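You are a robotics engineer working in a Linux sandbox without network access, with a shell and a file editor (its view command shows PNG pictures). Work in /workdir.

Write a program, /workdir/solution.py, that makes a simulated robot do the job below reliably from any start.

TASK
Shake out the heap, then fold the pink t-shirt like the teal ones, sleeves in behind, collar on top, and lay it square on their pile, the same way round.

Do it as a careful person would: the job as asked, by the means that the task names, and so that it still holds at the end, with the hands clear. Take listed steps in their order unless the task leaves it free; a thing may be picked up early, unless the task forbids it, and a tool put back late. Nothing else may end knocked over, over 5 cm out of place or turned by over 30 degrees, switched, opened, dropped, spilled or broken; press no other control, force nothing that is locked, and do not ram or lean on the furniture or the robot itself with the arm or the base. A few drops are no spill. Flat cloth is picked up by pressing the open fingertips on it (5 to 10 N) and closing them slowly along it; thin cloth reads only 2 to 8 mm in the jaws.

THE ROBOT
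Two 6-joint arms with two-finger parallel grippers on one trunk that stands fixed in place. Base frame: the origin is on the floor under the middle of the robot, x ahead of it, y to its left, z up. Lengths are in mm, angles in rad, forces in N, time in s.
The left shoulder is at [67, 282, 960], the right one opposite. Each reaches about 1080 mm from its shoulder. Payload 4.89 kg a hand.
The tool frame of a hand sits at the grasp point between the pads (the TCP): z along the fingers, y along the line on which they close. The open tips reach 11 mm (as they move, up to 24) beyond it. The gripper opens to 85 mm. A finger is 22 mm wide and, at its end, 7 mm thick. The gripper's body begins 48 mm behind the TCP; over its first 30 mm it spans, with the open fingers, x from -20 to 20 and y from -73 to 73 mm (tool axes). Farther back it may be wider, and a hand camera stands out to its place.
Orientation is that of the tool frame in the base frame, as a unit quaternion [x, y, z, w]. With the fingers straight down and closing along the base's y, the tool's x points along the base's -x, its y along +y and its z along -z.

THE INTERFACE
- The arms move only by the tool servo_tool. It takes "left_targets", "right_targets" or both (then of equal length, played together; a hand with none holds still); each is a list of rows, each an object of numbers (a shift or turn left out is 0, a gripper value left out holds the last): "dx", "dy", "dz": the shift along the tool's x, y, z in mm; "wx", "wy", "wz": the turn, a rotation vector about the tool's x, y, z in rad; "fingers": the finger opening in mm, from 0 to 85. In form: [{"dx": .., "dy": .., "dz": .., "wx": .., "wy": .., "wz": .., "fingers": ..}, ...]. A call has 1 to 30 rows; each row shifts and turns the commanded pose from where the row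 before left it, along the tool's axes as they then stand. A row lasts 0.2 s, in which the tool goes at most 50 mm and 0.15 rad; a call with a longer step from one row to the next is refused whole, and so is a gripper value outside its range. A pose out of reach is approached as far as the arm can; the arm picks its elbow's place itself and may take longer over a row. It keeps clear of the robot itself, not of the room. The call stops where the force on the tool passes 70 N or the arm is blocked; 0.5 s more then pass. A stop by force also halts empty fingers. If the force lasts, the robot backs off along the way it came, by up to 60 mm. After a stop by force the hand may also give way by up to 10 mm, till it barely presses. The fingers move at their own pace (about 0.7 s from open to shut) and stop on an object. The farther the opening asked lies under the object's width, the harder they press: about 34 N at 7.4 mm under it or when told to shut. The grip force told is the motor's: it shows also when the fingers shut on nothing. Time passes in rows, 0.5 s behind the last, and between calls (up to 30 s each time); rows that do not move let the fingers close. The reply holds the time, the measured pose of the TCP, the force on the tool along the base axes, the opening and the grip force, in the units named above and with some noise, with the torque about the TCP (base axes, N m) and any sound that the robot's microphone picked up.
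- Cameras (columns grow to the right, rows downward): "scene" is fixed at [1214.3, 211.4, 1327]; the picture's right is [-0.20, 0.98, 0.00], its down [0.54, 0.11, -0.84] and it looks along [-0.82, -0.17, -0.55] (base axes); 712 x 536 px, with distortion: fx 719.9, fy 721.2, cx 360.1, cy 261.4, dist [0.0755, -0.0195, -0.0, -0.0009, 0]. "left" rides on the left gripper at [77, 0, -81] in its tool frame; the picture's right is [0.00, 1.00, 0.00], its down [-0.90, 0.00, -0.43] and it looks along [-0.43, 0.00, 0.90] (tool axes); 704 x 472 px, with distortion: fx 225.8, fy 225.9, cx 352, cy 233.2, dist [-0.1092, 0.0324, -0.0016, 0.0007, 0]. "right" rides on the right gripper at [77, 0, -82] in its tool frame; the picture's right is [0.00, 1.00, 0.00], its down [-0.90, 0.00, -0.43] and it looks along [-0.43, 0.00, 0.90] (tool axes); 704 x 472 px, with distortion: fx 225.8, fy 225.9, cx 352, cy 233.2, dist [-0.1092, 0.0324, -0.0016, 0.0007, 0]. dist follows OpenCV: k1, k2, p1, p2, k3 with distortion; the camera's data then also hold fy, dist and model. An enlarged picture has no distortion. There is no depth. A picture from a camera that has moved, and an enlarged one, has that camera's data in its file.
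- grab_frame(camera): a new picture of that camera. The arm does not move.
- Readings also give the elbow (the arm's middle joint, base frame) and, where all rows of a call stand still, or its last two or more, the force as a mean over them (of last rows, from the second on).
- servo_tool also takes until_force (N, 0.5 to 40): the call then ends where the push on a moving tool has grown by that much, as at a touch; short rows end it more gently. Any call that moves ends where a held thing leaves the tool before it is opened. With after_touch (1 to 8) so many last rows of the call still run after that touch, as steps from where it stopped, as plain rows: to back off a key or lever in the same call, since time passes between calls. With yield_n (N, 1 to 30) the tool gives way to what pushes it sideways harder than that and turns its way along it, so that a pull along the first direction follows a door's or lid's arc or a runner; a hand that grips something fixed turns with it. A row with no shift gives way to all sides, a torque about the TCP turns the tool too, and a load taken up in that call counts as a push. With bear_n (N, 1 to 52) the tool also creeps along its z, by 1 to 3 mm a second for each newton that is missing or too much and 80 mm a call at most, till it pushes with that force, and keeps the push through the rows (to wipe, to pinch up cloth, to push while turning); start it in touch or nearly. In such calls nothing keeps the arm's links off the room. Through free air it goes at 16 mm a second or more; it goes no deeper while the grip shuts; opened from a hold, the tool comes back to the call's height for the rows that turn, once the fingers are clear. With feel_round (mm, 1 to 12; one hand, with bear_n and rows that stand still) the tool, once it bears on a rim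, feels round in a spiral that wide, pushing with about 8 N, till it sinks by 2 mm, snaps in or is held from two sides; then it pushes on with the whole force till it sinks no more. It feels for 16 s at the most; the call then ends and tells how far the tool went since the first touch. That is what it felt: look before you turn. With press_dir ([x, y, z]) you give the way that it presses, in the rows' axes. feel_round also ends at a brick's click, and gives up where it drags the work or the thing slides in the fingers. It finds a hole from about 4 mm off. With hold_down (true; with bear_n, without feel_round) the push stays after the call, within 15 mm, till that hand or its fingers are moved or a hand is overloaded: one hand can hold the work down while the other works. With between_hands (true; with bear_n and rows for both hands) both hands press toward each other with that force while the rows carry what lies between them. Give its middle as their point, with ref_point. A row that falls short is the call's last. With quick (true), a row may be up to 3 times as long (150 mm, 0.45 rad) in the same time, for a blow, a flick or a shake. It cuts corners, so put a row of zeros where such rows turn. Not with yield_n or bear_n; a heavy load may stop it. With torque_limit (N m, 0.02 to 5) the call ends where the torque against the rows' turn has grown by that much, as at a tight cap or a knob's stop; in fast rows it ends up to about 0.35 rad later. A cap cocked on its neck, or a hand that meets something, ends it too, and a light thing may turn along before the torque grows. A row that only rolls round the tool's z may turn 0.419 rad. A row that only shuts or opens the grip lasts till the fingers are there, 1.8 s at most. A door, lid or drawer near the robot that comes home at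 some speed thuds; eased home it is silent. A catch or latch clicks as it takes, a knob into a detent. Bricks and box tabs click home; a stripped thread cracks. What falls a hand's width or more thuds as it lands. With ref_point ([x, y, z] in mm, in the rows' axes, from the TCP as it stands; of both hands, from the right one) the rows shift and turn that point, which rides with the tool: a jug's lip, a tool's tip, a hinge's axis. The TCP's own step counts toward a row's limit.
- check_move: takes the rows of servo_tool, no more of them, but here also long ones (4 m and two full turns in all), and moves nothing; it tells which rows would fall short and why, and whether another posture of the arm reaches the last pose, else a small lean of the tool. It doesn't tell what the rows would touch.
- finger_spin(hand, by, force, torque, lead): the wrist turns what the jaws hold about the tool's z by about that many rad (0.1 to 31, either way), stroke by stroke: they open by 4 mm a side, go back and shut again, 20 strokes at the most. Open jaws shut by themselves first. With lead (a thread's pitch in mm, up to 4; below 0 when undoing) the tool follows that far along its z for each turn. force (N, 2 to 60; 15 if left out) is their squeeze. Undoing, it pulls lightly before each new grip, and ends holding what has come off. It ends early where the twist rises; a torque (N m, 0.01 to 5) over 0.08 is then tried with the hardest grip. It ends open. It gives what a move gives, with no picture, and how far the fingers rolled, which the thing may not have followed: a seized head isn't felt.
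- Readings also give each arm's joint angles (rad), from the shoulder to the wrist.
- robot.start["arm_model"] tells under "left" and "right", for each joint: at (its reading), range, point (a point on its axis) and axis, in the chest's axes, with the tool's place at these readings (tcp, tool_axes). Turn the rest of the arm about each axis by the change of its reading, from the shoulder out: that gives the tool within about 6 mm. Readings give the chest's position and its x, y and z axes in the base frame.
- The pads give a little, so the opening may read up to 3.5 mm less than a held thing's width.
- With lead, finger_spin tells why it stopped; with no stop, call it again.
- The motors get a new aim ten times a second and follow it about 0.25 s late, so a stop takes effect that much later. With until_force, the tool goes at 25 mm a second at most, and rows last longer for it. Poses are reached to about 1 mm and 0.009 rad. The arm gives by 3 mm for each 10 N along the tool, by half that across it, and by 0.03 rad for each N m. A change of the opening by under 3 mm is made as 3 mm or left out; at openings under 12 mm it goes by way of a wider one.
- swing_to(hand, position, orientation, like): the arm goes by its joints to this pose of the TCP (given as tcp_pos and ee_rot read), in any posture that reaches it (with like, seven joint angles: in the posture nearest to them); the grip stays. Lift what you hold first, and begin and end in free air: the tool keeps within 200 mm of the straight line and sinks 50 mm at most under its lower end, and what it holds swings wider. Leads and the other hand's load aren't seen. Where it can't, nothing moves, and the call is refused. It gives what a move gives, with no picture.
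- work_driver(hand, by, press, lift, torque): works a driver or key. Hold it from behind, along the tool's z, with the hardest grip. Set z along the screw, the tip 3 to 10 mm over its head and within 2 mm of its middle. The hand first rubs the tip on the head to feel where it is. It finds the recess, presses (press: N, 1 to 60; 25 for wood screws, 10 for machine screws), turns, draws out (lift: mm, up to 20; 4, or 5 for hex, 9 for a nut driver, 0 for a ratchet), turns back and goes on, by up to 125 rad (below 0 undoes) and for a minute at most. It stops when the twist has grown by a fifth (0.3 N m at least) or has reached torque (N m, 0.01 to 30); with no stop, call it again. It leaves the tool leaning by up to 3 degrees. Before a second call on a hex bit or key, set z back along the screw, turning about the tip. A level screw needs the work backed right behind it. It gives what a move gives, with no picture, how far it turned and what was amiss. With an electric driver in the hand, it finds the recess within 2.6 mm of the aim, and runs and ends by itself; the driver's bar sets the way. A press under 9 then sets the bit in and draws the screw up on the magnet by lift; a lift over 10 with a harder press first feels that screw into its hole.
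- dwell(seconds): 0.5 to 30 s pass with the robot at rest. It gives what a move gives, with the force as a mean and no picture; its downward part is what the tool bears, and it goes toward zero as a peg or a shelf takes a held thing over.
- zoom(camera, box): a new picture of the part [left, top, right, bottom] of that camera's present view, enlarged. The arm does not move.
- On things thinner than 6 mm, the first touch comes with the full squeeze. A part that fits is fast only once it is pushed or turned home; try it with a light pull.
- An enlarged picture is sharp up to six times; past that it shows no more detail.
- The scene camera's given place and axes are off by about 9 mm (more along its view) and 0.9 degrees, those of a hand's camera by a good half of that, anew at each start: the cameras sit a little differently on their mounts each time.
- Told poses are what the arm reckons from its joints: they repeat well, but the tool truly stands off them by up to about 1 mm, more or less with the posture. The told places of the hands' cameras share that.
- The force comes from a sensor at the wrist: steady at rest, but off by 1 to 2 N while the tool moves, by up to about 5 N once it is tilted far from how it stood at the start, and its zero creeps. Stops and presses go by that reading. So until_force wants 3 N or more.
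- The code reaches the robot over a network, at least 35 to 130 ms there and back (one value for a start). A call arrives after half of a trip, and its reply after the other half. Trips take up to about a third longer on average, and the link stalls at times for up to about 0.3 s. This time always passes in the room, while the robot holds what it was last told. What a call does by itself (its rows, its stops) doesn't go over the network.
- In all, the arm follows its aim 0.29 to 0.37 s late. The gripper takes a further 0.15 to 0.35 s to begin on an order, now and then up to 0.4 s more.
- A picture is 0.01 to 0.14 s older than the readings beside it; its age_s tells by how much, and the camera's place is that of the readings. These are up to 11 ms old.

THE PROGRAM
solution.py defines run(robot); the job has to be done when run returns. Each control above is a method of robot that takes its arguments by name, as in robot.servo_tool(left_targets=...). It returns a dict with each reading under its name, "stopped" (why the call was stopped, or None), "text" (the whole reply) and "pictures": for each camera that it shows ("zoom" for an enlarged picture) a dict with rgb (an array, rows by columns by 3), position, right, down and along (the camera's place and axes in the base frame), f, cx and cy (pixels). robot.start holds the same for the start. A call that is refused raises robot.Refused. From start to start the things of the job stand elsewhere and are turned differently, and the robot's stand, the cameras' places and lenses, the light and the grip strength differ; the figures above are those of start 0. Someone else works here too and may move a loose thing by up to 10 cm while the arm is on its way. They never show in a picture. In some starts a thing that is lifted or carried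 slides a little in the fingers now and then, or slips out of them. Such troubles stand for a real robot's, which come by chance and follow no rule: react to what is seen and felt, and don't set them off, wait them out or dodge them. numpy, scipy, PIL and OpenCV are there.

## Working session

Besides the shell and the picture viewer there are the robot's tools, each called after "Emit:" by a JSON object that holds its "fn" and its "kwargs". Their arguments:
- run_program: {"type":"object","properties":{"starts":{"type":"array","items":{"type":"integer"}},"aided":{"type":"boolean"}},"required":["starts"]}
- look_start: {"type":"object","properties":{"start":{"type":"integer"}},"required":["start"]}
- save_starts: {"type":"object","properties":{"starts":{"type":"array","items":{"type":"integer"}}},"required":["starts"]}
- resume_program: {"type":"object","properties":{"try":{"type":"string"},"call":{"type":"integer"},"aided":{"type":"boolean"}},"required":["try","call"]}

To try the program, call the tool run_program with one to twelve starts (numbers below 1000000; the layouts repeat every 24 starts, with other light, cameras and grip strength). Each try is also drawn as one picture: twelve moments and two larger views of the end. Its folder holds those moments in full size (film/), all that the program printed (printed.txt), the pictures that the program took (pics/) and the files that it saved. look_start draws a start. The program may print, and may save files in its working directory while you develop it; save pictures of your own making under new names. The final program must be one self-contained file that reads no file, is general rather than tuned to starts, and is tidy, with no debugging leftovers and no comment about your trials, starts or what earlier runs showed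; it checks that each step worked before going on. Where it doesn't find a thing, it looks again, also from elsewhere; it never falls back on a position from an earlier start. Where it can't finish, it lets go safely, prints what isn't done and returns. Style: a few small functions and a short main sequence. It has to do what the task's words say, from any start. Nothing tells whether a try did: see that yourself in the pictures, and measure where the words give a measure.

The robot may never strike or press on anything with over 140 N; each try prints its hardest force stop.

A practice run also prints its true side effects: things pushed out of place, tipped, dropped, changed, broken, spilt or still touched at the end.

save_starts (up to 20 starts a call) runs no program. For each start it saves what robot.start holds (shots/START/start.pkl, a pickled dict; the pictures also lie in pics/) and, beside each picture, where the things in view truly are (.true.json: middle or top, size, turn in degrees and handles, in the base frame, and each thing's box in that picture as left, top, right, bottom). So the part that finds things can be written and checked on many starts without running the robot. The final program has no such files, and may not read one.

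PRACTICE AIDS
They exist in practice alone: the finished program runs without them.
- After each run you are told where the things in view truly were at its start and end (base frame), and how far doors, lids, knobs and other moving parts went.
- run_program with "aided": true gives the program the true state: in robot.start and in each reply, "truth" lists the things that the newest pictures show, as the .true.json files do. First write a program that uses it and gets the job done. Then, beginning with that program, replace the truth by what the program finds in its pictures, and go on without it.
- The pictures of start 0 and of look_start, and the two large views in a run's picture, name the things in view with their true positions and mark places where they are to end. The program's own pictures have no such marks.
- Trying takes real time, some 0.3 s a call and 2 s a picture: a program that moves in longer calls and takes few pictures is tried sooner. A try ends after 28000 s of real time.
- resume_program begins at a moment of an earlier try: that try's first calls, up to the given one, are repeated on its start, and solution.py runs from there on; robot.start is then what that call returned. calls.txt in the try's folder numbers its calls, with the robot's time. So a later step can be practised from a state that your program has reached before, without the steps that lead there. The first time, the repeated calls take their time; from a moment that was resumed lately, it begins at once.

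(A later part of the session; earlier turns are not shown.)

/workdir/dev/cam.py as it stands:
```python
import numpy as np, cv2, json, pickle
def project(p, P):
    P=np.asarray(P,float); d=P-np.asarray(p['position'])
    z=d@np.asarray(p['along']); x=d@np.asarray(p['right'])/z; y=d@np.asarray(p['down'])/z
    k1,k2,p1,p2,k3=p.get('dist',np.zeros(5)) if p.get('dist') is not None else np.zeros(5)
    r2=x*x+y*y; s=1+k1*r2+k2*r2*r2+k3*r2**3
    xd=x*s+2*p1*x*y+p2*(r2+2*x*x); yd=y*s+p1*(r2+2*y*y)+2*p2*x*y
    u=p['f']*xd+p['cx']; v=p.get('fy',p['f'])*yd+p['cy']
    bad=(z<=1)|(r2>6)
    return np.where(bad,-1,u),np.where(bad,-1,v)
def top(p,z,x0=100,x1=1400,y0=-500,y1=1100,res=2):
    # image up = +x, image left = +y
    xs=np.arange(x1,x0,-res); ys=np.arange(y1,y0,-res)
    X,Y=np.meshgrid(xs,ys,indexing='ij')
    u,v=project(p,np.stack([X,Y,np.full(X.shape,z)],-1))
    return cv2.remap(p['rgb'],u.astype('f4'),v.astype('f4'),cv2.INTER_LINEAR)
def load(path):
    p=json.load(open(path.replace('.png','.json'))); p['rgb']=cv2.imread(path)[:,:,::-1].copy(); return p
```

```bash
cd /workdir; cat > dev/core.py <<'EOF'
import cv2
import numpy as np
from scipy import ndimage, optimize
from scipy.spatial.transform import Rotation

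HANDS = ("left", "right")
OTHER = {"left": "right", "right": "left"}
UP = np.array([0.0, 0.0, 1.0])

# Arm and gripper, mm
UPPER_ARM, FOREARM, WRIST_SIDE, WRIST_AHEAD, TOOL = 425.0, 392.0, 134.0, 100.0, 242.0
TIP = 24.5                                  # shut fingertips beyond the TCP
CAMERA = np.array([77.0, 0.0, -81.0])       # in the tool frame


class Trouble(Exception):
    """A step did not work."""


# ---------------------------------------------------------------- geometry

def unit(v):
    return np.asarray(v, float) / np.maximum(np.linalg.norm(v, axis=-1, keepdims=True), 1e-9)


def heading(angle):
    return np.stack([np.cos(angle), np.sin(angle)], -1)


def bearing(v):
    return np.arctan2(v[..., 1], v[..., 0])


def across(v):
    """The level direction a quarter turn to the left of v."""
    return np.stack([-v[..., 1], v[..., 0]], -1)


def wrap(angle):
    return (angle + np.pi) % (2 * np.pi) - np.pi


def tool_axes(pose):
    """A pose is the place of the shut fingertips, a yaw, and a level vector by which the fingers lean."""
    pose = np.asarray(pose, float)
    flat = pose.reshape(-1, 6)
    lean = Rotation.from_rotvec(np.c_[flat[:, 5], -flat[:, 4], np.zeros(len(flat))])
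    turn = lean * Rotation.from_rotvec(np.outer(flat[:, 3], UP))
    return (turn.as_matrix() * [-1, 1, -1]).reshape(*pose.shape[:-1], 3, 3)


class Arm:
    """Where an arm's links are at a pose, with the elbow up."""

    def __init__(self, start, hand):
        self.base = np.add(start["chest position"], start["arm_model"][hand]["point"][0])
        self.inward = -np.sign(self.base[1])

    def azimuth(self, point):
        offset = np.asarray(point)[..., :2] - self.base[:2]
        distance = np.maximum(np.linalg.norm(offset, axis=-1), WRIST_SIDE)
        return bearing(offset) - self.inward * np.arcsin(WRIST_SIDE / distance)

    def links(self, pose):
        """Returns the room to the nearest limit of the joints (mm) and spheres (x, y, z, r) round the links."""
        pose = np.asarray(pose, float)
        axes = tool_axes(pose)
        fingers = axes[..., 2]
        tcp = pose[..., :3] - TIP * fingers
        wrist = tcp - TOOL * fingers
        azimuth = self.azimuth(wrist)
        out = np.stack([np.cos(azimuth), np.sin(azimuth), 0 * azimuth], -1)
        pitch = np.cross(UP, out)
        side, ahead = self.inward * pitch, unit(np.cross(fingers, pitch))
        knuckle = wrist - WRIST_AHEAD * ahead
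        span = knuckle - WRIST_SIDE * side - self.base
        length = np.linalg.norm(span, axis=-1)
        cosine = (UPPER_ARM ** 2 + length ** 2 - FOREARM ** 2) / (2 * UPPER_ARM * length)
        rise = np.arctan2(span[..., 2], (span * out).sum(-1)) + np.arccos(np.clip(cosine, -1, 1))
        elbow = self.base + UPPER_ARM * (np.cos(rise)[..., None] * out + np.sin(rise)[..., None] * UP)
        roll = np.arctan2((axes[..., 1] * ahead).sum(-1), -(axes[..., 0] * ahead).sum(-1))
        room = np.min([UPPER_ARM + FOREARM - 12 - length, (span * out).sum(-1) - 170,
                       200 * (2.95 - np.abs(roll)), 200 * (3.3 - np.abs(pose[..., 3] - azimuth))], axis=0)
        jaws, body = axes[..., 1], tcp - 65 * fingers
        parts = [(self.base + WRIST_SIDE * side, elbow + WRIST_SIDE * side, 3, 65), (elbow, self.base + span, 6, 52),
                 (knuckle - 70 * side, knuckle - 15 * ahead, 2, 50), (wrist + 10 * ahead, tcp - 110 * fingers, 4, 48),
                 (wrist - 25 * fingers, tcp + axes @ CAMERA, 2, np.array([48, 30])), (body - 42 * jaws, body + 42 * jaws, 2, 28)]
        spheres = [np.concatenate([a + t * (b - a), np.full(a.shape[:-1] + (1,), r)], -1)
                   for a, b, n, radii in parts for t, r in zip(np.linspace(0, 1, n), np.broadcast_to(radii, n))]
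        return room, np.stack(spheres, -2)


def gap(a, b):
    """Least distance between two sets of spheres."""
    a, b = a[..., :, None, :], b[..., None, :, :]
    return (np.linalg.norm(a[..., :3] - b[..., :3], axis=-1) - a[..., 3] - b[..., 3]).min((-1, -2))


# ---------------------------------------------------------------- moving

class Rig:
    """Moves the hands through poses in the base frame and keeps the newest readings."""

    def __init__(self, robot):
        self.robot, self.reading = robot, robot.start
        self.arm = {hand: Arm(robot.start, hand) for hand in HANDS}
        self.pose = {hand: self.measured(hand) for hand in HANDS}

    def measured(self, hand):
        axes = Rotation.from_quat(self.reading[hand + "_ee_rot"]).as_matrix()
        tcp, fingers = np.array(self.reading[hand + "_tcp_pos"]), axes[:, 2]
        pose = np.r_[tcp + TIP * fingers, 0.0, unit(fingers[:2]) * np.arccos(np.clip(-fingers[2], -1, 1))]
        upright = tool_axes(pose).T @ axes
        azimuth = self.arm[hand].azimuth(tcp - TOOL * fingers)
        pose[3] = azimuth + wrap(-np.arctan2(upright[1, 0], upright[0, 0]) - azimuth)
        return pose

    def width(self, hand):
        return self.reading[hand + "_gripper_width"]

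    def force(self, hand):
        return np.array(self.reading[hand + "_ft_force"])

    def play(self, paths, fingers=None, **options):
        """Plays equally long lists of poses, one row each. Returns why it stopped, or None."""
        rows = {}
        for hand, path in paths.items():
            poses = np.vstack([self.pose[hand], path])
            axes = tool_axes(poses)
            shift = np.einsum("nij,ni->nj", axes[:-1], np.diff(poses[:, :3] - TIP * axes[..., 2], axis=0))
            turn = Rotation.from_matrix(axes[:-1].transpose(0, 2, 1) @ axes[1:]).as_rotvec()
            rows[hand] = [dict(zip(("dx", "dy", "dz", "wx", "wy", "wz"), row)) for row in np.c_[shift, turn].tolist()]
            if fingers is not None:
                for row, opening in zip(rows[hand], np.broadcast_to(fingers, len(path))):
                    row["fingers"] = float(opening)
        for first in range(0, len(path), 30):
            targets = {hand + "_targets": rows[hand][first:first + 30] for hand in rows}
            self.reading = self.robot.servo_tool(**targets, **options)
            if self.reading["stopped"]:
                break
        for hand, path in paths.items():
            now = self.measured(hand)
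            followed = not self.reading["stopped"] and np.linalg.norm(now[:3] - path[-1][:3]) < 12
            self.pose[hand] = np.array(path[-1]) if followed else now
        return self.reading["stopped"]

    def go(self, ways, step=45.0, fingers=None, **options):
        """Moves the hands together through their waypoints, by at most step mm a row."""
        ways = {hand: np.vstack([self.pose[hand], way]) for hand, way in ways.items()}
        legs = np.array([np.diff(way, axis=0) for way in ways.values()])
        shift = np.linalg.norm(legs[..., :3], axis=-1) + TIP * np.linalg.norm(legs[..., 4:], axis=-1)
        turn = np.linalg.norm(legs[..., 3:], axis=-1) / (0.42 if options.get("quick") else 0.14)
        counts = np.ceil(np.maximum(shift / step, turn).max(0) + 1e-6).astype(int)
        paths = {hand: np.vstack([np.linspace(a, b, n + 1)[1:] for a, b, n in zip(way, way[1:], counts)])
                 for hand, way in ways.items()}
        return self.play(paths, fingers, **options)

    def picture(self, hand, box=None):
        if box is None:
            return self.robot.grab_frame(camera=hand)["pictures"][hand]
        return self.robot.zoom(camera=hand, box=box)["pictures"]["zoom"]
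EOF
cat > dev/dbg.py <<'EOF'
import time as _t, os as _os, pickle as _pk
_log=open('log.txt','w')
def LOG(*a):
    print(*a,file=_log,flush=True)
class Spy:
    def __init__(s,robot): s._r=robot; s.start=robot.start; s.Refused=robot.Refused; s.n=0; s.truth=None; s.note(robot.start)
    def note(s,r):
        for t in r.get('truth') or []:
            if 'pink' in t['name']:
                s.truth=t; LOG('     T',t['lies_open'],'top',t['top_z'],np.int32(t['own_corners']).tolist(),'neck',np.int32(t['neck']).tolist())
    def __getattr__(s,name):
        def f(**kw):
            t=_t.time(); r=getattr(s._r,name)(**kw); s.n+=1
            if name=='servo_tool':
                hs=[h for h in('left','right') if h+'_targets' in kw]
                LOG(s.n,'t',r['clock'],'dt%.0f'%(_t.time()-t),'rows',len(kw[hs[0]+'_targets']),*[f"{h[0]}:{r[h+'_tcp_pos']} F{r[h+'_ft_force']} w{r[h+'_gripper_width']} g{r[h+'_finger_force']}" for h in hs],(r['stopped'] or '')[:150],*[l[:200] for l in r['text'].split('\n') if l.split(':')[0] not in r and 'joints allow' not in l and not l.startswith('stopped')])
            else:
                LOG(s.n,name,kw)
                for c,p in r.get('pictures',{}).items():
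                    q=dict(p); q['rgb']=cv2.imencode('.png',p['rgb'])[1]; q['truth']=r.get('truth'); _pk.dump(q,open(f'p{s.n:03d}_{c}.pkl','wb'))
            s.note(r)
            return r
        return f
def variant(n):
    return int(round(sum(np.abs(ROBOT.start['left_tcp_pos']))*10))%n
EOF
cat > dev/e3.py <<'EOF'
def P(xy,z,yaw,lean=(0,0)): return np.r_[xy[0],xy[1],z,yaw,lean[0],lean[1]]
def near(a,c): return (a-c+np.pi/2)%np.pi+c-np.pi/2
def tipext(w): return np.sqrt(57.15**2-(w/2-5.3)**2)-32.4
def pinch(rig,poses,w=45,above=60,press=0.):
    rig.go({h:[p+[0,0,above,0,0,0]] for h,p in poses.items()},fingers=w)
    rig.go({h:[p+[0,0,12,0,0,0],p-[0,0,TIP-tipext(w)+press,0,0,0]] for h,p in poses.items()},step=30)
    rig.play({h:[p-[0,0,(TIP-tipext(w))*k+press,0,0,0] for k in (.6,.3,.1,0)] for h,p in poses.items()},fingers=[w*.7,w*.4,w*.1,0])
def release(rig,hands,w=35):
    rig.play({h:[rig.pose[h]+[0,0,.3*k,0,0,0] for k in range(1,4)] for h in hands},fingers=w)
def shake(rig,d,amp=45,n=2):
    rig.play({h:[rig.pose[h]+np.r_[d*amp*k,0,0,0,0] for k in [1,-1]*n+[0,0]] for h in HANDS},quick=True)
def look(rig,c,hand='right'):
    o=OTHER[hand]; s=1 if o=='left' else -1
    rig.go({hand:[rig.pose[hand]+[0,0,60,0,0,0],P([c[0]+10,c[1]],1120,0)],o:[rig.pose[o]+[0,0,60,0,0,0],P([550,c[1]+s*450],1050,0)]},step=90,quick=True)
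    rig.go({hand:[rig.pose[hand]+[0,0,1,0,0,0]]},fingers=85)
    return rig.picture(hand)
def spread(rig,c,z,d0,dmax,lean=.25):
    L=lambda d:{'left':[P([c[0],c[1]+d/2],z,np.pi/2,(0,-lean))],'right':[P([c[0],c[1]-d/2],z,-np.pi/2,(0,lean))]}
    rig.go(L(d0)); rig.go(L(dmax),step=10,until_force=3)
    d=rig.pose['left'][1]-rig.pose['right'][1]; LOG('span',d); return d
def lay(rig,way,d,cy,step,lean=.25):
    rig.go({'left':[P([x,cy+d/2],z,np.pi/2,(0,-lean)) for x,z in way],'right':[P([x,cy-d/2],z,-np.pi/2,(0,lean)) for x,z in way]},step=step)
def run(robot):
    global ROBOT
    ROBOT=robot=Spy(robot); rig=Rig(robot); LOG(_os.getcwd()); LOG(rig.pose)
    v=variant(4); LOG('variant',v)
    T=robot.truth; C=np.array(T['own_corners'])[:,:2]; c=np.array(T['centre'][:2]); cy=-85
    ps={}
    for h,i in (('right',2),('left',3)):
        u=unit(c-C[i]); ps[h]=P(C[i]+u*22,740,near(bearing(u),np.pi/2*(1 if h=='left' else -1)),-u*0); ps[h][4:]=heading(ps[h][3])*-.3
    LOG('gap',gap(*[rig.arm[h].links(ps[h])[1] for h in HANDS]))
    rig.go({h:[ps[h]+[0,0,180,0,0,0]] for h in HANDS},fingers=45)
    pinch(rig,ps)
    rig.go({h:[rig.pose[h]+[0,0,120,0,0,0]] for h in HANDS})
    d=spread(rig,[720,cy],1090,310,460)
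    shake(rig,np.array([1.,0]))
    lay(rig,[(800,1030),(480,765)],d-8,cy,35)
    release(rig,HANDS); look(rig,[600,cy])
    T=robot.truth; C=np.array(T['own_corners'])[:,:2]
    cw=np.cross(np.r_[C[1]-C[0],0],np.r_[C[2]-C[1],0])[2]<0
    LOG('face down',cw)
    i,j=(0,1) if C[0][1]>C[1][1] else (1,0); e=unit(C[i]-C[j]); dd=across(e)*np.sign(across(e)@(np.array(T['centre'][:2])-C[i]))
    ins=(18,18,28,28)[v]; yaw=bearing(e)
    ps={'left':P(C[i]-e*ins+dd*12,740,yaw,-e*.25),'right':P(C[j]+e*ins+dd*12,740,yaw-np.pi,e*.25)}
    rig.go({h:[ps[h]+[0,0,150,0,0,0]] for h in HANDS},fingers=45,step=90,quick=True)
    pinch(rig,ps)
    rig.go({h:[rig.pose[h]+[-80,0,200,0,0,0]] for h in HANDS})
    d=spread(rig,[620,cy],1170,190,300)
    shake(rig,np.array([1.,0])); rig.picture('left'); robot.grab_frame(camera='scene')
    extra=(0,60,0,60)[v]
    if cw: lay(rig,[(780+extra*.5,1130),(760+extra*.5,1085),(400,755)],d-5,cy,35)
    else: lay(rig,[(400-extra*.5,1130),(420-extra*.5,1085),(780,755)],d-5,cy,35)
    release(rig,HANDS); p=look(rig,[590,cy])
    rig.picture('right',[170,0,530,270])
EOF
cat dev/core.py dev/dbg.py dev/e3.py > solution.py; python3 - <<'EOF'
import pickle,numpy as np
exec(open('/workdir/dev/core.py').read())
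class R: start=pickle.load(open('/workdir/shots/4/start.pkl','rb'))
rig=Rig(R); print(rig.pose)
for h in HANDS:
    r,s=rig.arm[h].links(rig.pose[h]); print(r,s.round(),R.start[h+'_elbow'])
p=np.array([600,0,800,.7,.2,-.3]); ax=tool_axes(p); print(ax)
R.start['left_ee_rot']=Rotation.from_matrix(ax).as_quat(); R.start['left_tcp_pos']=p[:3]-TIP*ax[:,2]; print(Rig(R).pose['left'])
EOF
```

```text
{'left': array([5.71000000e+02, 1.95300000e+02, 1.01090000e+03, 8.32667268e-17,
       0.00000000e+00, 0.00000000e+00]), 'right': array([ 5.60849000e+02, -2.15700000e+02,  1.07050005e+03,  1.66533454e-16,
        1.99999933e-03,  0.00000000e+00])}
260.8480945825787 [[  37.  288.  960.   65.]
 [  68.  283. 1170.   65.]
 [ 100.  277. 1380.   65.]
 [ 123.  409. 1380.   52.]
 [ 197.  396. 1360.   52.]
 [ 272.  383. 1339.   52.]
 [ 346.  370. 1319.   52.]
 [ 421.  357. 1298.   52.]
 [ 495.  344. 1277.   52.]
 [ 484.  281. 1277.   50.]
 [ 458.  215. 1277.   50.]
 [ 581.  194. 1277.   48.]
 [ 578.  194. 1233.   48.]
 [ 574.  195. 1189.   48.]
 [ 571.  195. 1145.   48.]
 [ 571.  195. 1302.   48.]
 [ 494.  195. 1116.   30.]
 [ 571.  153. 1100.   28.]
 [ 571.  237. 1100.   28.]] [121.0, 402.1, 1379.9]
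238.03425616757602 [[  42. -287.  960.   65.]
 [  59. -285. 1172.   65.]
 [  76. -283. 1384.   65.]
 [  94. -415. 1384.   52.]
 [ 171. -405. 1374.   52.]
 [ 248. -394. 1365.   52.]
 [ 325. -383. 1356.   52.]
 [ 402. -373. 1346.   52.]
 [ 480. -362. 1337.   52.]
 [ 471. -299. 1337.   50.]
 [ 446. -231. 1337.   50.]
 [ 570. -214. 1337.   48.]
 [ 567. -215. 1293.   48.]
 [ 564. -215. 1249.   48.]
 [ 561. -216. 1205.   48.]
 [ 560. -216. 1362.   48.]
 [ 484. -216. 1176.   30.]
 [ 561. -258. 1160.   28.]
 [ 561. -174. 1160.   28.]] [93.1, -407.9, 1384.0]
[[-0.76882841 -0.60877454  0.19569475]
 [-0.63823836  0.71167747 -0.29354212]
 [ 0.03942943 -0.35058341 -0.93570112]]
[ 6.e+02  0.e+00  8.e+02  7.e-01  2.e-01 -3.e-01]
```

Emit:
{"fn": "run_program", "kwargs": {"starts": [6,30,54,78,102,126,150,174,198,222,246,270], "aided": true}}

```text
start 6: the program ran to its end; ended at 60 s after 29 calls; force stops 0; side effects: none; picture: runs/006_start6/film.png
truly, at the start (base frame, mm): pink t-shirt middle [595.0, -149.0, 773.0], its own corners (two of the hem, then the upper outer ends) [[578.0, -55.0, 746.0], [554.0, -141.0, 742.0], [520.0, -225.0, 742.0], [691.0, -116.0, 741.0]], the middle of its top edge [626.0, -241.0, 755.0], 23% lying open; folded teal t-shirt middle [551.0, 271.0, 779.0], turned -178.0 degrees; folded teal t-shirt middle [546.0, 264.0, 759.0], turned 179.0 degrees; laundry board middle [547.0, 264.0, 744.0], turned -179.0 degrees
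truly, at the end (base frame, mm): pink t-shirt middle [803.0, -135.0, 765.0], its own corners (two of the hem, then the upper outer ends) [[766.0, 17.0, 774.0], [795.0, -134.0, 795.0], [817.0, -280.0, 741.0], [799.0, 38.0, 743.0]], the middle of its top edge [780.0, -172.0, 742.0], 24% lying open

start 30: the program ran to its end; ended at 67 s after 29 calls; force stops 0; side effects: none; picture: runs/006_start30/film.png
truly, at the start (base frame, mm): pink t-shirt middle [595.0, -149.0, 773.0], its own corners (two of the hem, then the upper outer ends) [[578.0, -55.0, 746.0], [554.0, -141.0, 742.0], [520.0, -225.0, 742.0], [691.0, -116.0, 741.0]], the middle of its top edge [626.0, -241.0, 755.0], 23% lying open; folded teal t-shirt middle [551.0, 271.0, 779.0], turned -178.0 degrees; folded teal t-shirt middle [546.0, 264.0, 759.0], turned 179.0 degrees; laundry board middle [547.0, 264.0, 744.0], turned -179.0 degrees
truly, at the end (base frame, mm): pink t-shirt middle [552.0, -87.0, 743.0], its own corners (two of the hem, then the upper outer ends) [[360.0, 55.0, 725.0], [371.0, -217.0, 710.0], [650.0, -304.0, 748.0], [640.0, 82.0, 743.0]], the middle of its top edge [727.0, -84.0, 742.0], 88% lying open; folded teal t-shirt middle [551.0, 271.0, 779.0], turned -178.0 degrees; folded teal t-shirt middle [546.0, 264.0, 759.0], turned 179.0 degrees; laundry board middle [547.0, 264.0, 744.0], turned -179.0 degrees

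start 54: the program ran to its end; ended at 70 s after 29 calls; force stops 0; side effects: none; picture: runs/006_start54/film.png
truly, at the start (base frame, mm): pink t-shirt middle [595.0, -150.0, 773.0], its own corners (two of the hem, then the upper outer ends) [[578.0, -56.0, 746.0], [554.0, -141.0, 742.0], [520.0, -225.0, 742.0], [691.0, -116.0, 741.0]], the middle of its top edge [626.0, -241.0, 755.0], 23% lying open; folded teal t-shirt middle [551.0, 271.0, 779.0], turned -178.0 degrees; folded teal t-shirt middle [546.0, 264.0, 759.0], turned 179.0 degrees; laundry board middle [547.0, 264.0, 744.0], turned -179.0 degrees
truly, at the end (base frame, mm): pink t-shirt middle [560.0, -95.0, 744.0], its own corners (two of the hem, then the upper outer ends) [[362.0, 44.0, 742.0], [369.0, -222.0, 723.0], [664.0, -291.0, 741.0], [663.0, 112.0, 752.0]], the middle of its top edge [734.0, -98.0, 742.0], 91% lying open; folded teal t-shirt middle [551.0, 271.0, 779.0], turned -178.0 degrees; folded teal t-shirt middle [546.0, 264.0, 759.0], turned 179.0 degrees; laundry board middle [547.0, 264.0, 744.0], turned -179.0 degrees

start 78: the program ran to its end; ended at 68 s after 29 calls; force stops 0; side effects: none; picture: runs/006_start78/film.png
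truly, at the start (base frame, mm): pink t-shirt middle [595.0, -149.0, 773.0], its own corners (two of the hem, then the upper outer ends) [[578.0, -55.0, 746.0], [554.0, -141.0, 742.0], [520.0, -225.0, 742.0], [691.0, -116.0, 741.0]], the middle of its top edge [626.0, -241.0, 755.0], 23% lying open; folded teal t-shirt middle [551.0, 271.0, 779.0], turned -178.0 degrees; folded teal t-shirt middle [546.0, 264.0, 759.0], turned 179.0 degrees; laundry board middle [547.0, 264.0, 744.0], turned -179.0 degrees
truly, at the end (base frame, mm): pink t-shirt middle [558.0, -95.0, 744.0], its own corners (two of the hem, then the upper outer ends) [[361.0, 32.0, 736.0], [371.0, -231.0, 720.0], [631.0, -282.0, 741.0], [638.0, 108.0, 744.0]], the middle of its top edge [732.0, -97.0, 742.0], 89% lying open; folded teal t-shirt middle [551.0, 271.0, 779.0], turned -178.0 degrees; folded teal t-shirt middle [546.0, 264.0, 759.0], turned 179.0 degrees; laundry board middle [547.0, 264.0, 744.0], turned -179.0 degrees

start 102: the program ran to its end; ended at 68 s after 29 calls; force stops 0; side effects: none; picture: runs/006_start102/film.png
truly, at the start (base frame, mm): pink t-shirt middle [595.0, -150.0, 773.0], its own corners (two of the hem, then the upper outer ends) [[578.0, -56.0, 746.0], [554.0, -141.0, 742.0], [520.0, -225.0, 742.0], [691.0, -116.0, 741.0]], the middle of its top edge [626.0, -241.0, 755.0], 23% lying open; folded teal t-shirt middle [551.0, 271.0, 779.0], turned -178.0 degrees; folded teal t-shirt middle [546.0, 264.0, 759.0], turned 179.0 degrees; laundry board middle [547.0, 264.0, 744.0], turned -179.0 degrees
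truly, at the end (base frame, mm): pink t-shirt middle [560.0, -88.0, 743.0], its own corners (two of the hem, then the upper outer ends) [[371.0, 57.0, 753.0], [377.0, -208.0, 742.0], [653.0, -312.0, 743.0], [661.0, 121.0, 753.0]], the middle of its top edge [735.0, -92.0, 742.0], 94% lying open; folded teal t-shirt middle [551.0, 271.0, 779.0], turned -178.0 degrees; folded teal t-shirt middle [546.0, 264.0, 759.0], turned 179.0 degrees; laundry board middle [547.0, 264.0, 744.0], turned -179.0 degrees

start 126: the program ran to its end; ended at 66 s after 29 calls; force stops 0; side effects: none; picture: runs/006_start126/film.png
truly, at the start (base frame, mm): pink t-shirt middle [595.0, -150.0, 773.0], its own corners (two of the hem, then the upper outer ends) [[578.0, -56.0, 746.0], [554.0, -141.0, 742.0], [520.0, -225.0, 742.0], [691.0, -116.0, 741.0]], the middle of its top edge [626.0, -241.0, 755.0], 23% lying open; folded teal t-shirt middle [551.0, 271.0, 779.0], turned -178.0 degrees; folded teal t-shirt middle [546.0, 264.0, 759.0], turned 179.0 degrees; laundry board middle [547.0, 264.0, 744.0], turned -179.0 degrees
truly, at the end (base frame, mm): pink t-shirt middle [559.0, -91.0, 744.0], its own corners (two of the hem, then the upper outer ends) [[364.0, 37.0, 744.0], [372.0, -221.0, 717.0], [639.0, -297.0, 741.0], [667.0, 95.0, 747.0]], the middle of its top edge [732.0, -93.0, 744.0], 89% lying open; folded teal t-shirt middle [551.0, 271.0, 779.0], turned -178.0 degrees; folded teal t-shirt middle [546.0, 264.0, 759.0], turned 179.0 degrees; laundry board middle [547.0, 264.0, 744.0], turned -179.0 degrees

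start 150: the program ran to its end; ended at 67 s after 29 calls; force stops 0; side effects: none; picture: runs/006_start150/film.png
truly, at the start (base frame, mm): pink t-shirt middle [595.0, -150.0, 773.0], its own corners (two of the hem, then the upper outer ends) [[578.0, -56.0, 746.0], [554.0, -141.0, 742.0], [520.0, -225.0, 742.0], [691.0, -116.0, 741.0]], the middle of its top edge [626.0, -241.0, 755.0], 23% lying open; folded teal t-shirt middle [551.0, 271.0, 779.0], turned -178.0 degrees; folded teal t-shirt middle [546.0, 264.0, 759.0], turned 179.0 degrees; laundry board middle [547.0, 264.0, 744.0], turned -179.0 degrees
truly, at the end (base frame, mm): pink t-shirt middle [815.0, -6.0, 761.0], its own corners (two of the hem, then the upper outer ends) [[919.0, 12.0, 742.0], [881.0, -130.0, 741.0], [772.0, -178.0, 749.0], [798.0, 101.0, 744.0]], the middle of its top edge [773.0, -1.0, 742.0], 34% lying open

start 174: the program ran to its end; ended at 66 s after 29 calls; force stops 0; side effects: none; picture: runs/006_start174/film.png
truly, at the start (base frame, mm): pink t-shirt middle [595.0, -149.0, 773.0], its own corners (two of the hem, then the upper outer ends) [[578.0, -55.0, 746.0], [554.0, -141.0, 742.0], [520.0, -225.0, 742.0], [691.0, -116.0, 741.0]], the middle of its top edge [626.0, -241.0, 755.0], 23% lying open; folded teal t-shirt middle [551.0, 271.0, 779.0], turned -178.0 degrees; folded teal t-shirt middle [546.0, 264.0, 759.0], turned 179.0 degrees; laundry board middle [547.0, 264.0, 744.0], turned -179.0 degrees
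truly, at the end (base frame, mm): pink t-shirt middle [560.0, -96.0, 743.0], its own corners (two of the hem, then the upper outer ends) [[358.0, 32.0, 738.0], [368.0, -233.0, 724.0], [657.0, -310.0, 745.0], [660.0, 119.0, 747.0]], the middle of its top edge [733.0, -94.0, 745.0], 93% lying open; folded teal t-shirt middle [551.0, 271.0, 779.0], turned -178.0 degrees; folded teal t-shirt middle [546.0, 264.0, 759.0], turned 179.0 degrees; laundry board middle [547.0, 264.0, 744.0], turned -179.0 degrees

start 198: the program ran to its end; ended at 68 s after 29 calls; force stops 0; side effects: none; picture: runs/006_start198/film.png
truly, at the start (base frame, mm): pink t-shirt middle [595.0, -149.0, 773.0], its own corners (two of the hem, then the upper outer ends) [[578.0, -55.0, 746.0], [554.0, -141.0, 742.0], [520.0, -225.0, 742.0], [691.0, -116.0, 741.0]], the middle of its top edge [626.0, -241.0, 755.0], 23% lying open; folded teal t-shirt middle [551.0, 271.0, 779.0], turned -178.0 degrees; folded teal t-shirt middle [546.0, 264.0, 759.0], turned 179.0 degrees; laundry board middle [547.0, 264.0, 744.0], turned -179.0 degrees
truly, at the end (base frame, mm): pink t-shirt middle [563.0, -94.0, 743.0], its own corners (two of the hem, then the upper outer ends) [[378.0, 59.0, 755.0], [372.0, -218.0, 716.0], [647.0, -319.0, 741.0], [650.0, 105.0, 741.0]], the middle of its top edge [739.0, -101.0, 742.0], 92% lying open; folded teal t-shirt middle [551.0, 271.0, 779.0], turned -178.0 degrees; folded teal t-shirt middle [546.0, 264.0, 759.0], turned 179.0 degrees; laundry board middle [547.0, 264.0, 744.0], turned -179.0 degrees

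start 222: the program ran to its end; ended at 68 s after 29 calls; force stops 0; side effects: none; picture: runs/006_start222/film.png
truly, at the start (base frame, mm): pink t-shirt middle [595.0, -149.0, 773.0], its own corners (two of the hem, then the upper outer ends) [[578.0, -55.0, 746.0], [554.0, -141.0, 742.0], [520.0, -225.0, 742.0], [691.0, -116.0, 741.0]], the middle of its top edge [626.0, -241.0, 755.0], 23% lying open; folded teal t-shirt middle [551.0, 271.0, 779.0], turned -178.0 degrees; folded teal t-shirt middle [546.0, 264.0, 759.0], turned 179.0 degrees; laundry board middle [547.0, 264.0, 744.0], turned -179.0 degrees
truly, at the end (base frame, mm): pink t-shirt middle [555.0, -101.0, 744.0], its own corners (two of the hem, then the upper outer ends) [[397.0, 62.0, 754.0], [400.0, -226.0, 761.0], [630.0, -320.0, 724.0], [667.0, 100.0, 751.0]], the middle of its top edge [727.0, -115.0, 742.0], 91% lying open; folded teal t-shirt middle [551.0, 271.0, 779.0], turned -178.0 degrees; folded teal t-shirt middle [546.0, 264.0, 759.0], turned 179.0 degrees; laundry board middle [547.0, 264.0, 744.0], turned -179.0 degrees

start 246: the program ran to its end; ended at 69 s after 29 calls; force stops 0; side effects: none; picture: runs/006_start246/film.png
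truly, at the start (base frame, mm): pink t-shirt middle [595.0, -150.0, 773.0], its own corners (two of the hem, then the upper outer ends) [[578.0, -56.0, 746.0], [554.0, -141.0, 742.0], [520.0, -225.0, 742.0], [691.0, -116.0, 741.0]], the middle of its top edge [626.0, -241.0, 755.0], 23% lying open; folded teal t-shirt middle [551.0, 271.0, 779.0], turned -178.0 degrees; folded teal t-shirt middle [546.0, 264.0, 759.0], turned 179.0 degrees; laundry board middle [547.0, 264.0, 744.0], turned -179.0 degrees
truly, at the end (base frame, mm): pink t-shirt middle [562.0, -91.0, 743.0], its own corners (two of the hem, then the upper outer ends) [[360.0, 38.0, 743.0], [373.0, -229.0, 724.0], [670.0, -294.0, 745.0], [655.0, 117.0, 741.0]], the middle of its top edge [736.0, -93.0, 742.0], 92% lying open; folded teal t-shirt middle [551.0, 271.0, 779.0], turned -178.0 degrees; folded teal t-shirt middle [546.0, 264.0, 759.0], turned 179.0 degrees; laundry board middle [547.0, 264.0, 744.0], turned -179.0 degrees

start 270: the program ran to its end; ended at 60 s after 29 calls; force stops 0; side effects: none; picture: runs/006_start270/film.png
truly, at the start (base frame, mm): pink t-shirt middle [595.0, -149.0, 773.0], its own corners (two of the hem, then the upper outer ends) [[578.0, -55.0, 746.0], [554.0, -141.0, 742.0], [520.0, -225.0, 742.0], [691.0, -116.0, 741.0]], the middle of its top edge [626.0, -241.0, 755.0], 23% lying open; folded teal t-shirt middle [551.0, 271.0, 779.0], turned -178.0 degrees; folded teal t-shirt middle [546.0, 264.0, 759.0], turned 179.0 degrees; laundry board middle [547.0, 264.0, 744.0], turned -179.0 degrees
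truly, at the end (base frame, mm): pink t-shirt middle [562.0, -89.0, 743.0], its own corners (two of the hem, then the upper outer ends) [[363.0, 40.0, 747.0], [370.0, -225.0, 721.0], [659.0, -303.0, 745.0], [651.0, 116.0, 741.0]], the middle of its top edge [737.0, -89.0, 742.0], 92% lying open; folded teal t-shirt middle [551.0, 271.0, 779.0], turned -178.0 degrees; folded teal t-shirt middle [546.0, 264.0, 759.0], turned 179.0 degrees; laundry board middle [547.0, 264.0, 744.0], turned -179.0 degrees
```

```bash
cd /workdir/runs; ls; ls 00*_start6
```

```text
003_start4
004_start12
004_start14
004_start19
004_start4
006_start102
006_start126
006_start150
006_start174
006_start198
006_start222
006_start246
006_start270
006_start30
006_start54
006_start6
006_start78
calls.txt
film
film.png
log.txt
p013_right.pkl
p022_left.pkl
p023_scene.pkl
p028_right.pkl
p029_zoom.pkl
pics
printed.txt
solution.py
```

```bash
cd /workdir; cat >> dev/cam.py <<'EOF'
import glob,os
def pk(path):
    p=pickle.load(open(path,'rb')); p['rgb']=cv2.imdecode(p['rgb'],1); return p
def topc(p,c,half=280,res=1.,z=742):
    return top(p,z,c[0]-half,c[0]+half,c[1]-half,c[1]+half,res)
def label(im,t):
    im=np.ascontiguousarray(im[:,:,::-1]); cv2.putText(im,t,(3,14),0,.5,(0,255,255),1); return im
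def grid(ims,cols,out='/tmp/m.png'):
    ims=list(ims)
    while len(ims)%cols: ims.append(ims[0]*0)
    cv2.imwrite(out,np.vstack([np.hstack(ims[i:i+cols]) for i in range(0,len(ims),cols)]))
EOF
python3 - <<'EOF'
import sys; sys.path.insert(0,'/workdir/dev')
from cam import *
ims=[]
for k in ('p013_right','p028_right'):
  for d in sorted(glob.glob('/workdir/runs/006_*'),key=lambda s:int(s.split('start')[1])):
    v=[l for l in open(d+'/log.txt') if l.startswith('variant')][0].strip()
    ims.append(label(topc(pk(f'{d}/{k}.pkl'),(600,-90),res=1.75),d[-8:]+' '+v))
grid(ims,6)
EOF
cut -c1-250 runs/006_start6/log.txt | grep -v "^     T" | head -40;  grep -h "span\|face" runs/006_*/log.txt | cut -c1-11| tr '\n' ' '
```

```text
/workdir/runs/006_start6
{'left': array([643.3,  70.2, 980.3,   0. ,   0. ,   0. ]), 'right': array([ 4.10000000e+02, -4.28500000e+02,  9.84200000e+02, -1.11022302e-16,
        0.00000000e+00,  0.00000000e+00])}
variant 3
gap 17.428797140224788
1 t 4.2 dt6 rows 17 l:[676.3, -120.8, 942.9] F[1.0, 2.3, -0.1] w45.2 g0.2 r:[529.8, -214.4, 943.1] F[0.5, 0.6, -0.5] w45.2 g0.0 
2 t 5.6 dt2 rows 3 l:[676.5, -121.3, 823.8] F[1.2, 1.7, -0.2] w45.2 g0.1 r:[530.0, -214.1, 823.4] F[-0.5, 0.4, 0.5] w45.2 g0.0 
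3 t 7.1 dt13 rows 3 l:[677.1, -121.4, 765.5] F[-0.5, 1.9, 8.8] w45.6 g2.1 r:[530.2, -214.5, 763.8] F[-0.7, 0.7, 7.3] w45.6 g0.5 
4 t 11.5 dt61 rows 4 l:[677.4, -120.7, 767.9] F[0.9, 2.5, 9.0] w3.6 g40.7 r:[529.4, -214.4, 766.1] F[-4.5, 1.5, 8.8] w3.6 g40.9 
5 t 12.8 dt35 rows 3 l:[677.1, -120.6, 883.5] F[0.5, 1.4, 0.2] w3.6 g41.5 r:[530.4, -214.6, 883.8] F[-0.3, 1.4, -0.6] w3.6 g40.7 
6 t 15.8 dt54 rows 10 l:[719.6, 76.3, 1113.7] F[0.9, 0.0, -1.8] w3.6 g41.0 r:[719.2, -246.3, 1113.4] F[-1.0, 1.3, -0.9] w3.6 g40.7 
7 t 18.9 dt44 rows 8 l:[719.7, 126.6, 1113.2] F[0.2, -1.1, -1.5] w3.6 g40.9 r:[719.6, -296.1, 1113.6] F[-0.1, 3.0, -0.3] w3.6 g41.0 stopped in row 7 (right hand): the force on the tool changed by as much as was asked; the commanded pose now lies on t
span 410.4968795149307
8 t 20.9 dt29 rows 6 l:[719.8, 126.1, 1112.8] F[1.4, -0.9, -0.8] w3.6 g40.8 r:[719.8, -296.3, 1113.0] F[0.6, 2.3, -0.9] w3.6 g41.0 
9 t 24.6 dt51 rows 15 l:[479.7, 123.0, 789.3] F[1.1, -0.8, -0.7] w3.6 g40.5 r:[479.6, -293.5, 788.6] F[0.5, 1.9, -0.3] w3.6 g40.9 
10 t 26.8 dt22 rows 3 l:[479.9, 123.0, 789.3] F[0.8, 0.7, -0.7] w35.5 g0.0 r:[480.2, -293.1, 790.0] F[-0.2, 1.1, -0.9] w34.9 g0.1 
11 t 29.7 dt11 rows 6 l:[549.7, 365.0, 1075.5] F[0.1, 1.1, -0.3] w35.5 g0.0 r:[609.6, -86.8, 1144.5] F[0.3, -0.4, -0.4] w34.9 g0.1 
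12 t 32.2 dt4 rows 1 r:[609.8, -86.0, 1145.5] F[-0.6, 0.4, 0.5] w85.2 g0.0 
13 grab_frame {'camera': 'right'}
face down True
14 t 34.1 dt3 rows 5 l:[696.8, 22.0, 913.2] F[1.3, 0.7, -1.7] w45.6 g0.0 r:[688.4, -209.3, 914.3] F[0.7, 1.9, 0.5] w45.2 g0.1 
15 t 35.5 dt2 rows 3 l:[696.7, 22.2, 823.5] F[1.1, 1.0, -0.8] w45.6 g0.0 r:[688.8, -209.0, 824.0] F[0.5, 1.0, -0.3] w45.2 g0.0 
16 t 36.8 dt6 rows 3 l:[697.1, 22.4, 765.1] F[0.1, 1.1, 7.3] w46.1 g1.2 r:[689.0, -208.7, 765.0] F[-0.6, 1.2, 9.2] w46.1 g1.5 
17 t 45.0 dt83 rows 4 l:[697.6, 22.3, 767.8] F[0.5, 0.1, 7.8] w3.6 g13.0 r:[689.0, -208.8, 767.8] F[-3.1, 1.4, 9.2] w6.0 g5.0 
18 t 46.7 dt24 rows 5 l:[616.8, 22.2, 962.7] F[0.2, -0.2, -1.2] w3.6 g11.7 r:[608.8, -209.3, 962.9] F[0.1, 1.0, -1.0] w3.6 g40.6 
19 t 48.7 dt20 rows 6 l:[619.2, 15.2, 1192.9] F[0.4, 0.4, -2.2] w3.6 g11.4 r:[619.9, -185.9, 1192.8] F[-0.4, 0.6, -0.8] w3.6 g40.8 
20 t 50.8 dt17 rows 6 l:[619.5, 39.9, 1194.0] F[0.6, -0.9, -1.1] w3.6 g11.9 r:[619.6, -211.2, 1193.2] F[-0.2, 3.1, -1.4] w3.6 g40.7 stopped in row 4 (right hand): the force on the tool changed by as much as was asked; the commanded pose now lies on t
span 239.06772222001342
21 t 52.7 dt21 rows 6 l:[620.0, 39.3, 1193.2] F[1.1, -1.8, -1.7] w3.6 g12.0 r:[619.7, -211.4, 1192.9] F[-0.2, 3.0, -0.2] w3.6 g41.0 
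22 grab_frame {'camera': 'left'}
23 grab_frame {'camera': 'scene'}
24 t 55.1 dt21 rows 23 l:[805.6, 38.9, 1151.6] F[0.3, -0.6, -1.2] w3.6 g11.6 r:[809.4, -208.8, 1153.5] F[0.5, 1.8, -0.7] w3.6 g41.1 
25 t 57.1 dt25 rows 3 l:[804.8, 38.5, 1153.9] F[0.3, 0.3, -1.2] w35.5 g0.1 r:[809.8, -209.2, 1155.6] F[0.5, 1.2, -0.5] w35.5 g0.0 
26 t 58.3 dt7 rows 6 l:[803.9, 38.8, 1155.8] F[0.2, 0.0, -1.1] w35.5 g0.0 r:[809.5, -208.9, 1215.9] F[-0.2, 0.7, -0.5] w35.5 g0.0 
27 t 59.9 dt3 rows 1 r:[809.4, -209.0, 1216.4] F[0.6, 1.0, 0.1] w85.2 g0.1 
28 grab_frame {'camera': 'right'}
29 zoom {'camera': 'right', 'box': [170, 0, 530, 270]}
span 415.16 face down T span 265.43 span 412.86 face down T span 251.13 span 418.49 face down T span 241.66 span 413.75 face down T span 268.39 span 418.03 face down T span 270.76 span 416.19 face down T span 265.93 span 422.09 face down T span 267.86 span 413.85 face down T span 280.86 span 416.63 face down T span 240.93 span 416.43 face down T span 256.73 span 410.49 face down T span 239.06 span 418.46 face down T span 247.33 
```

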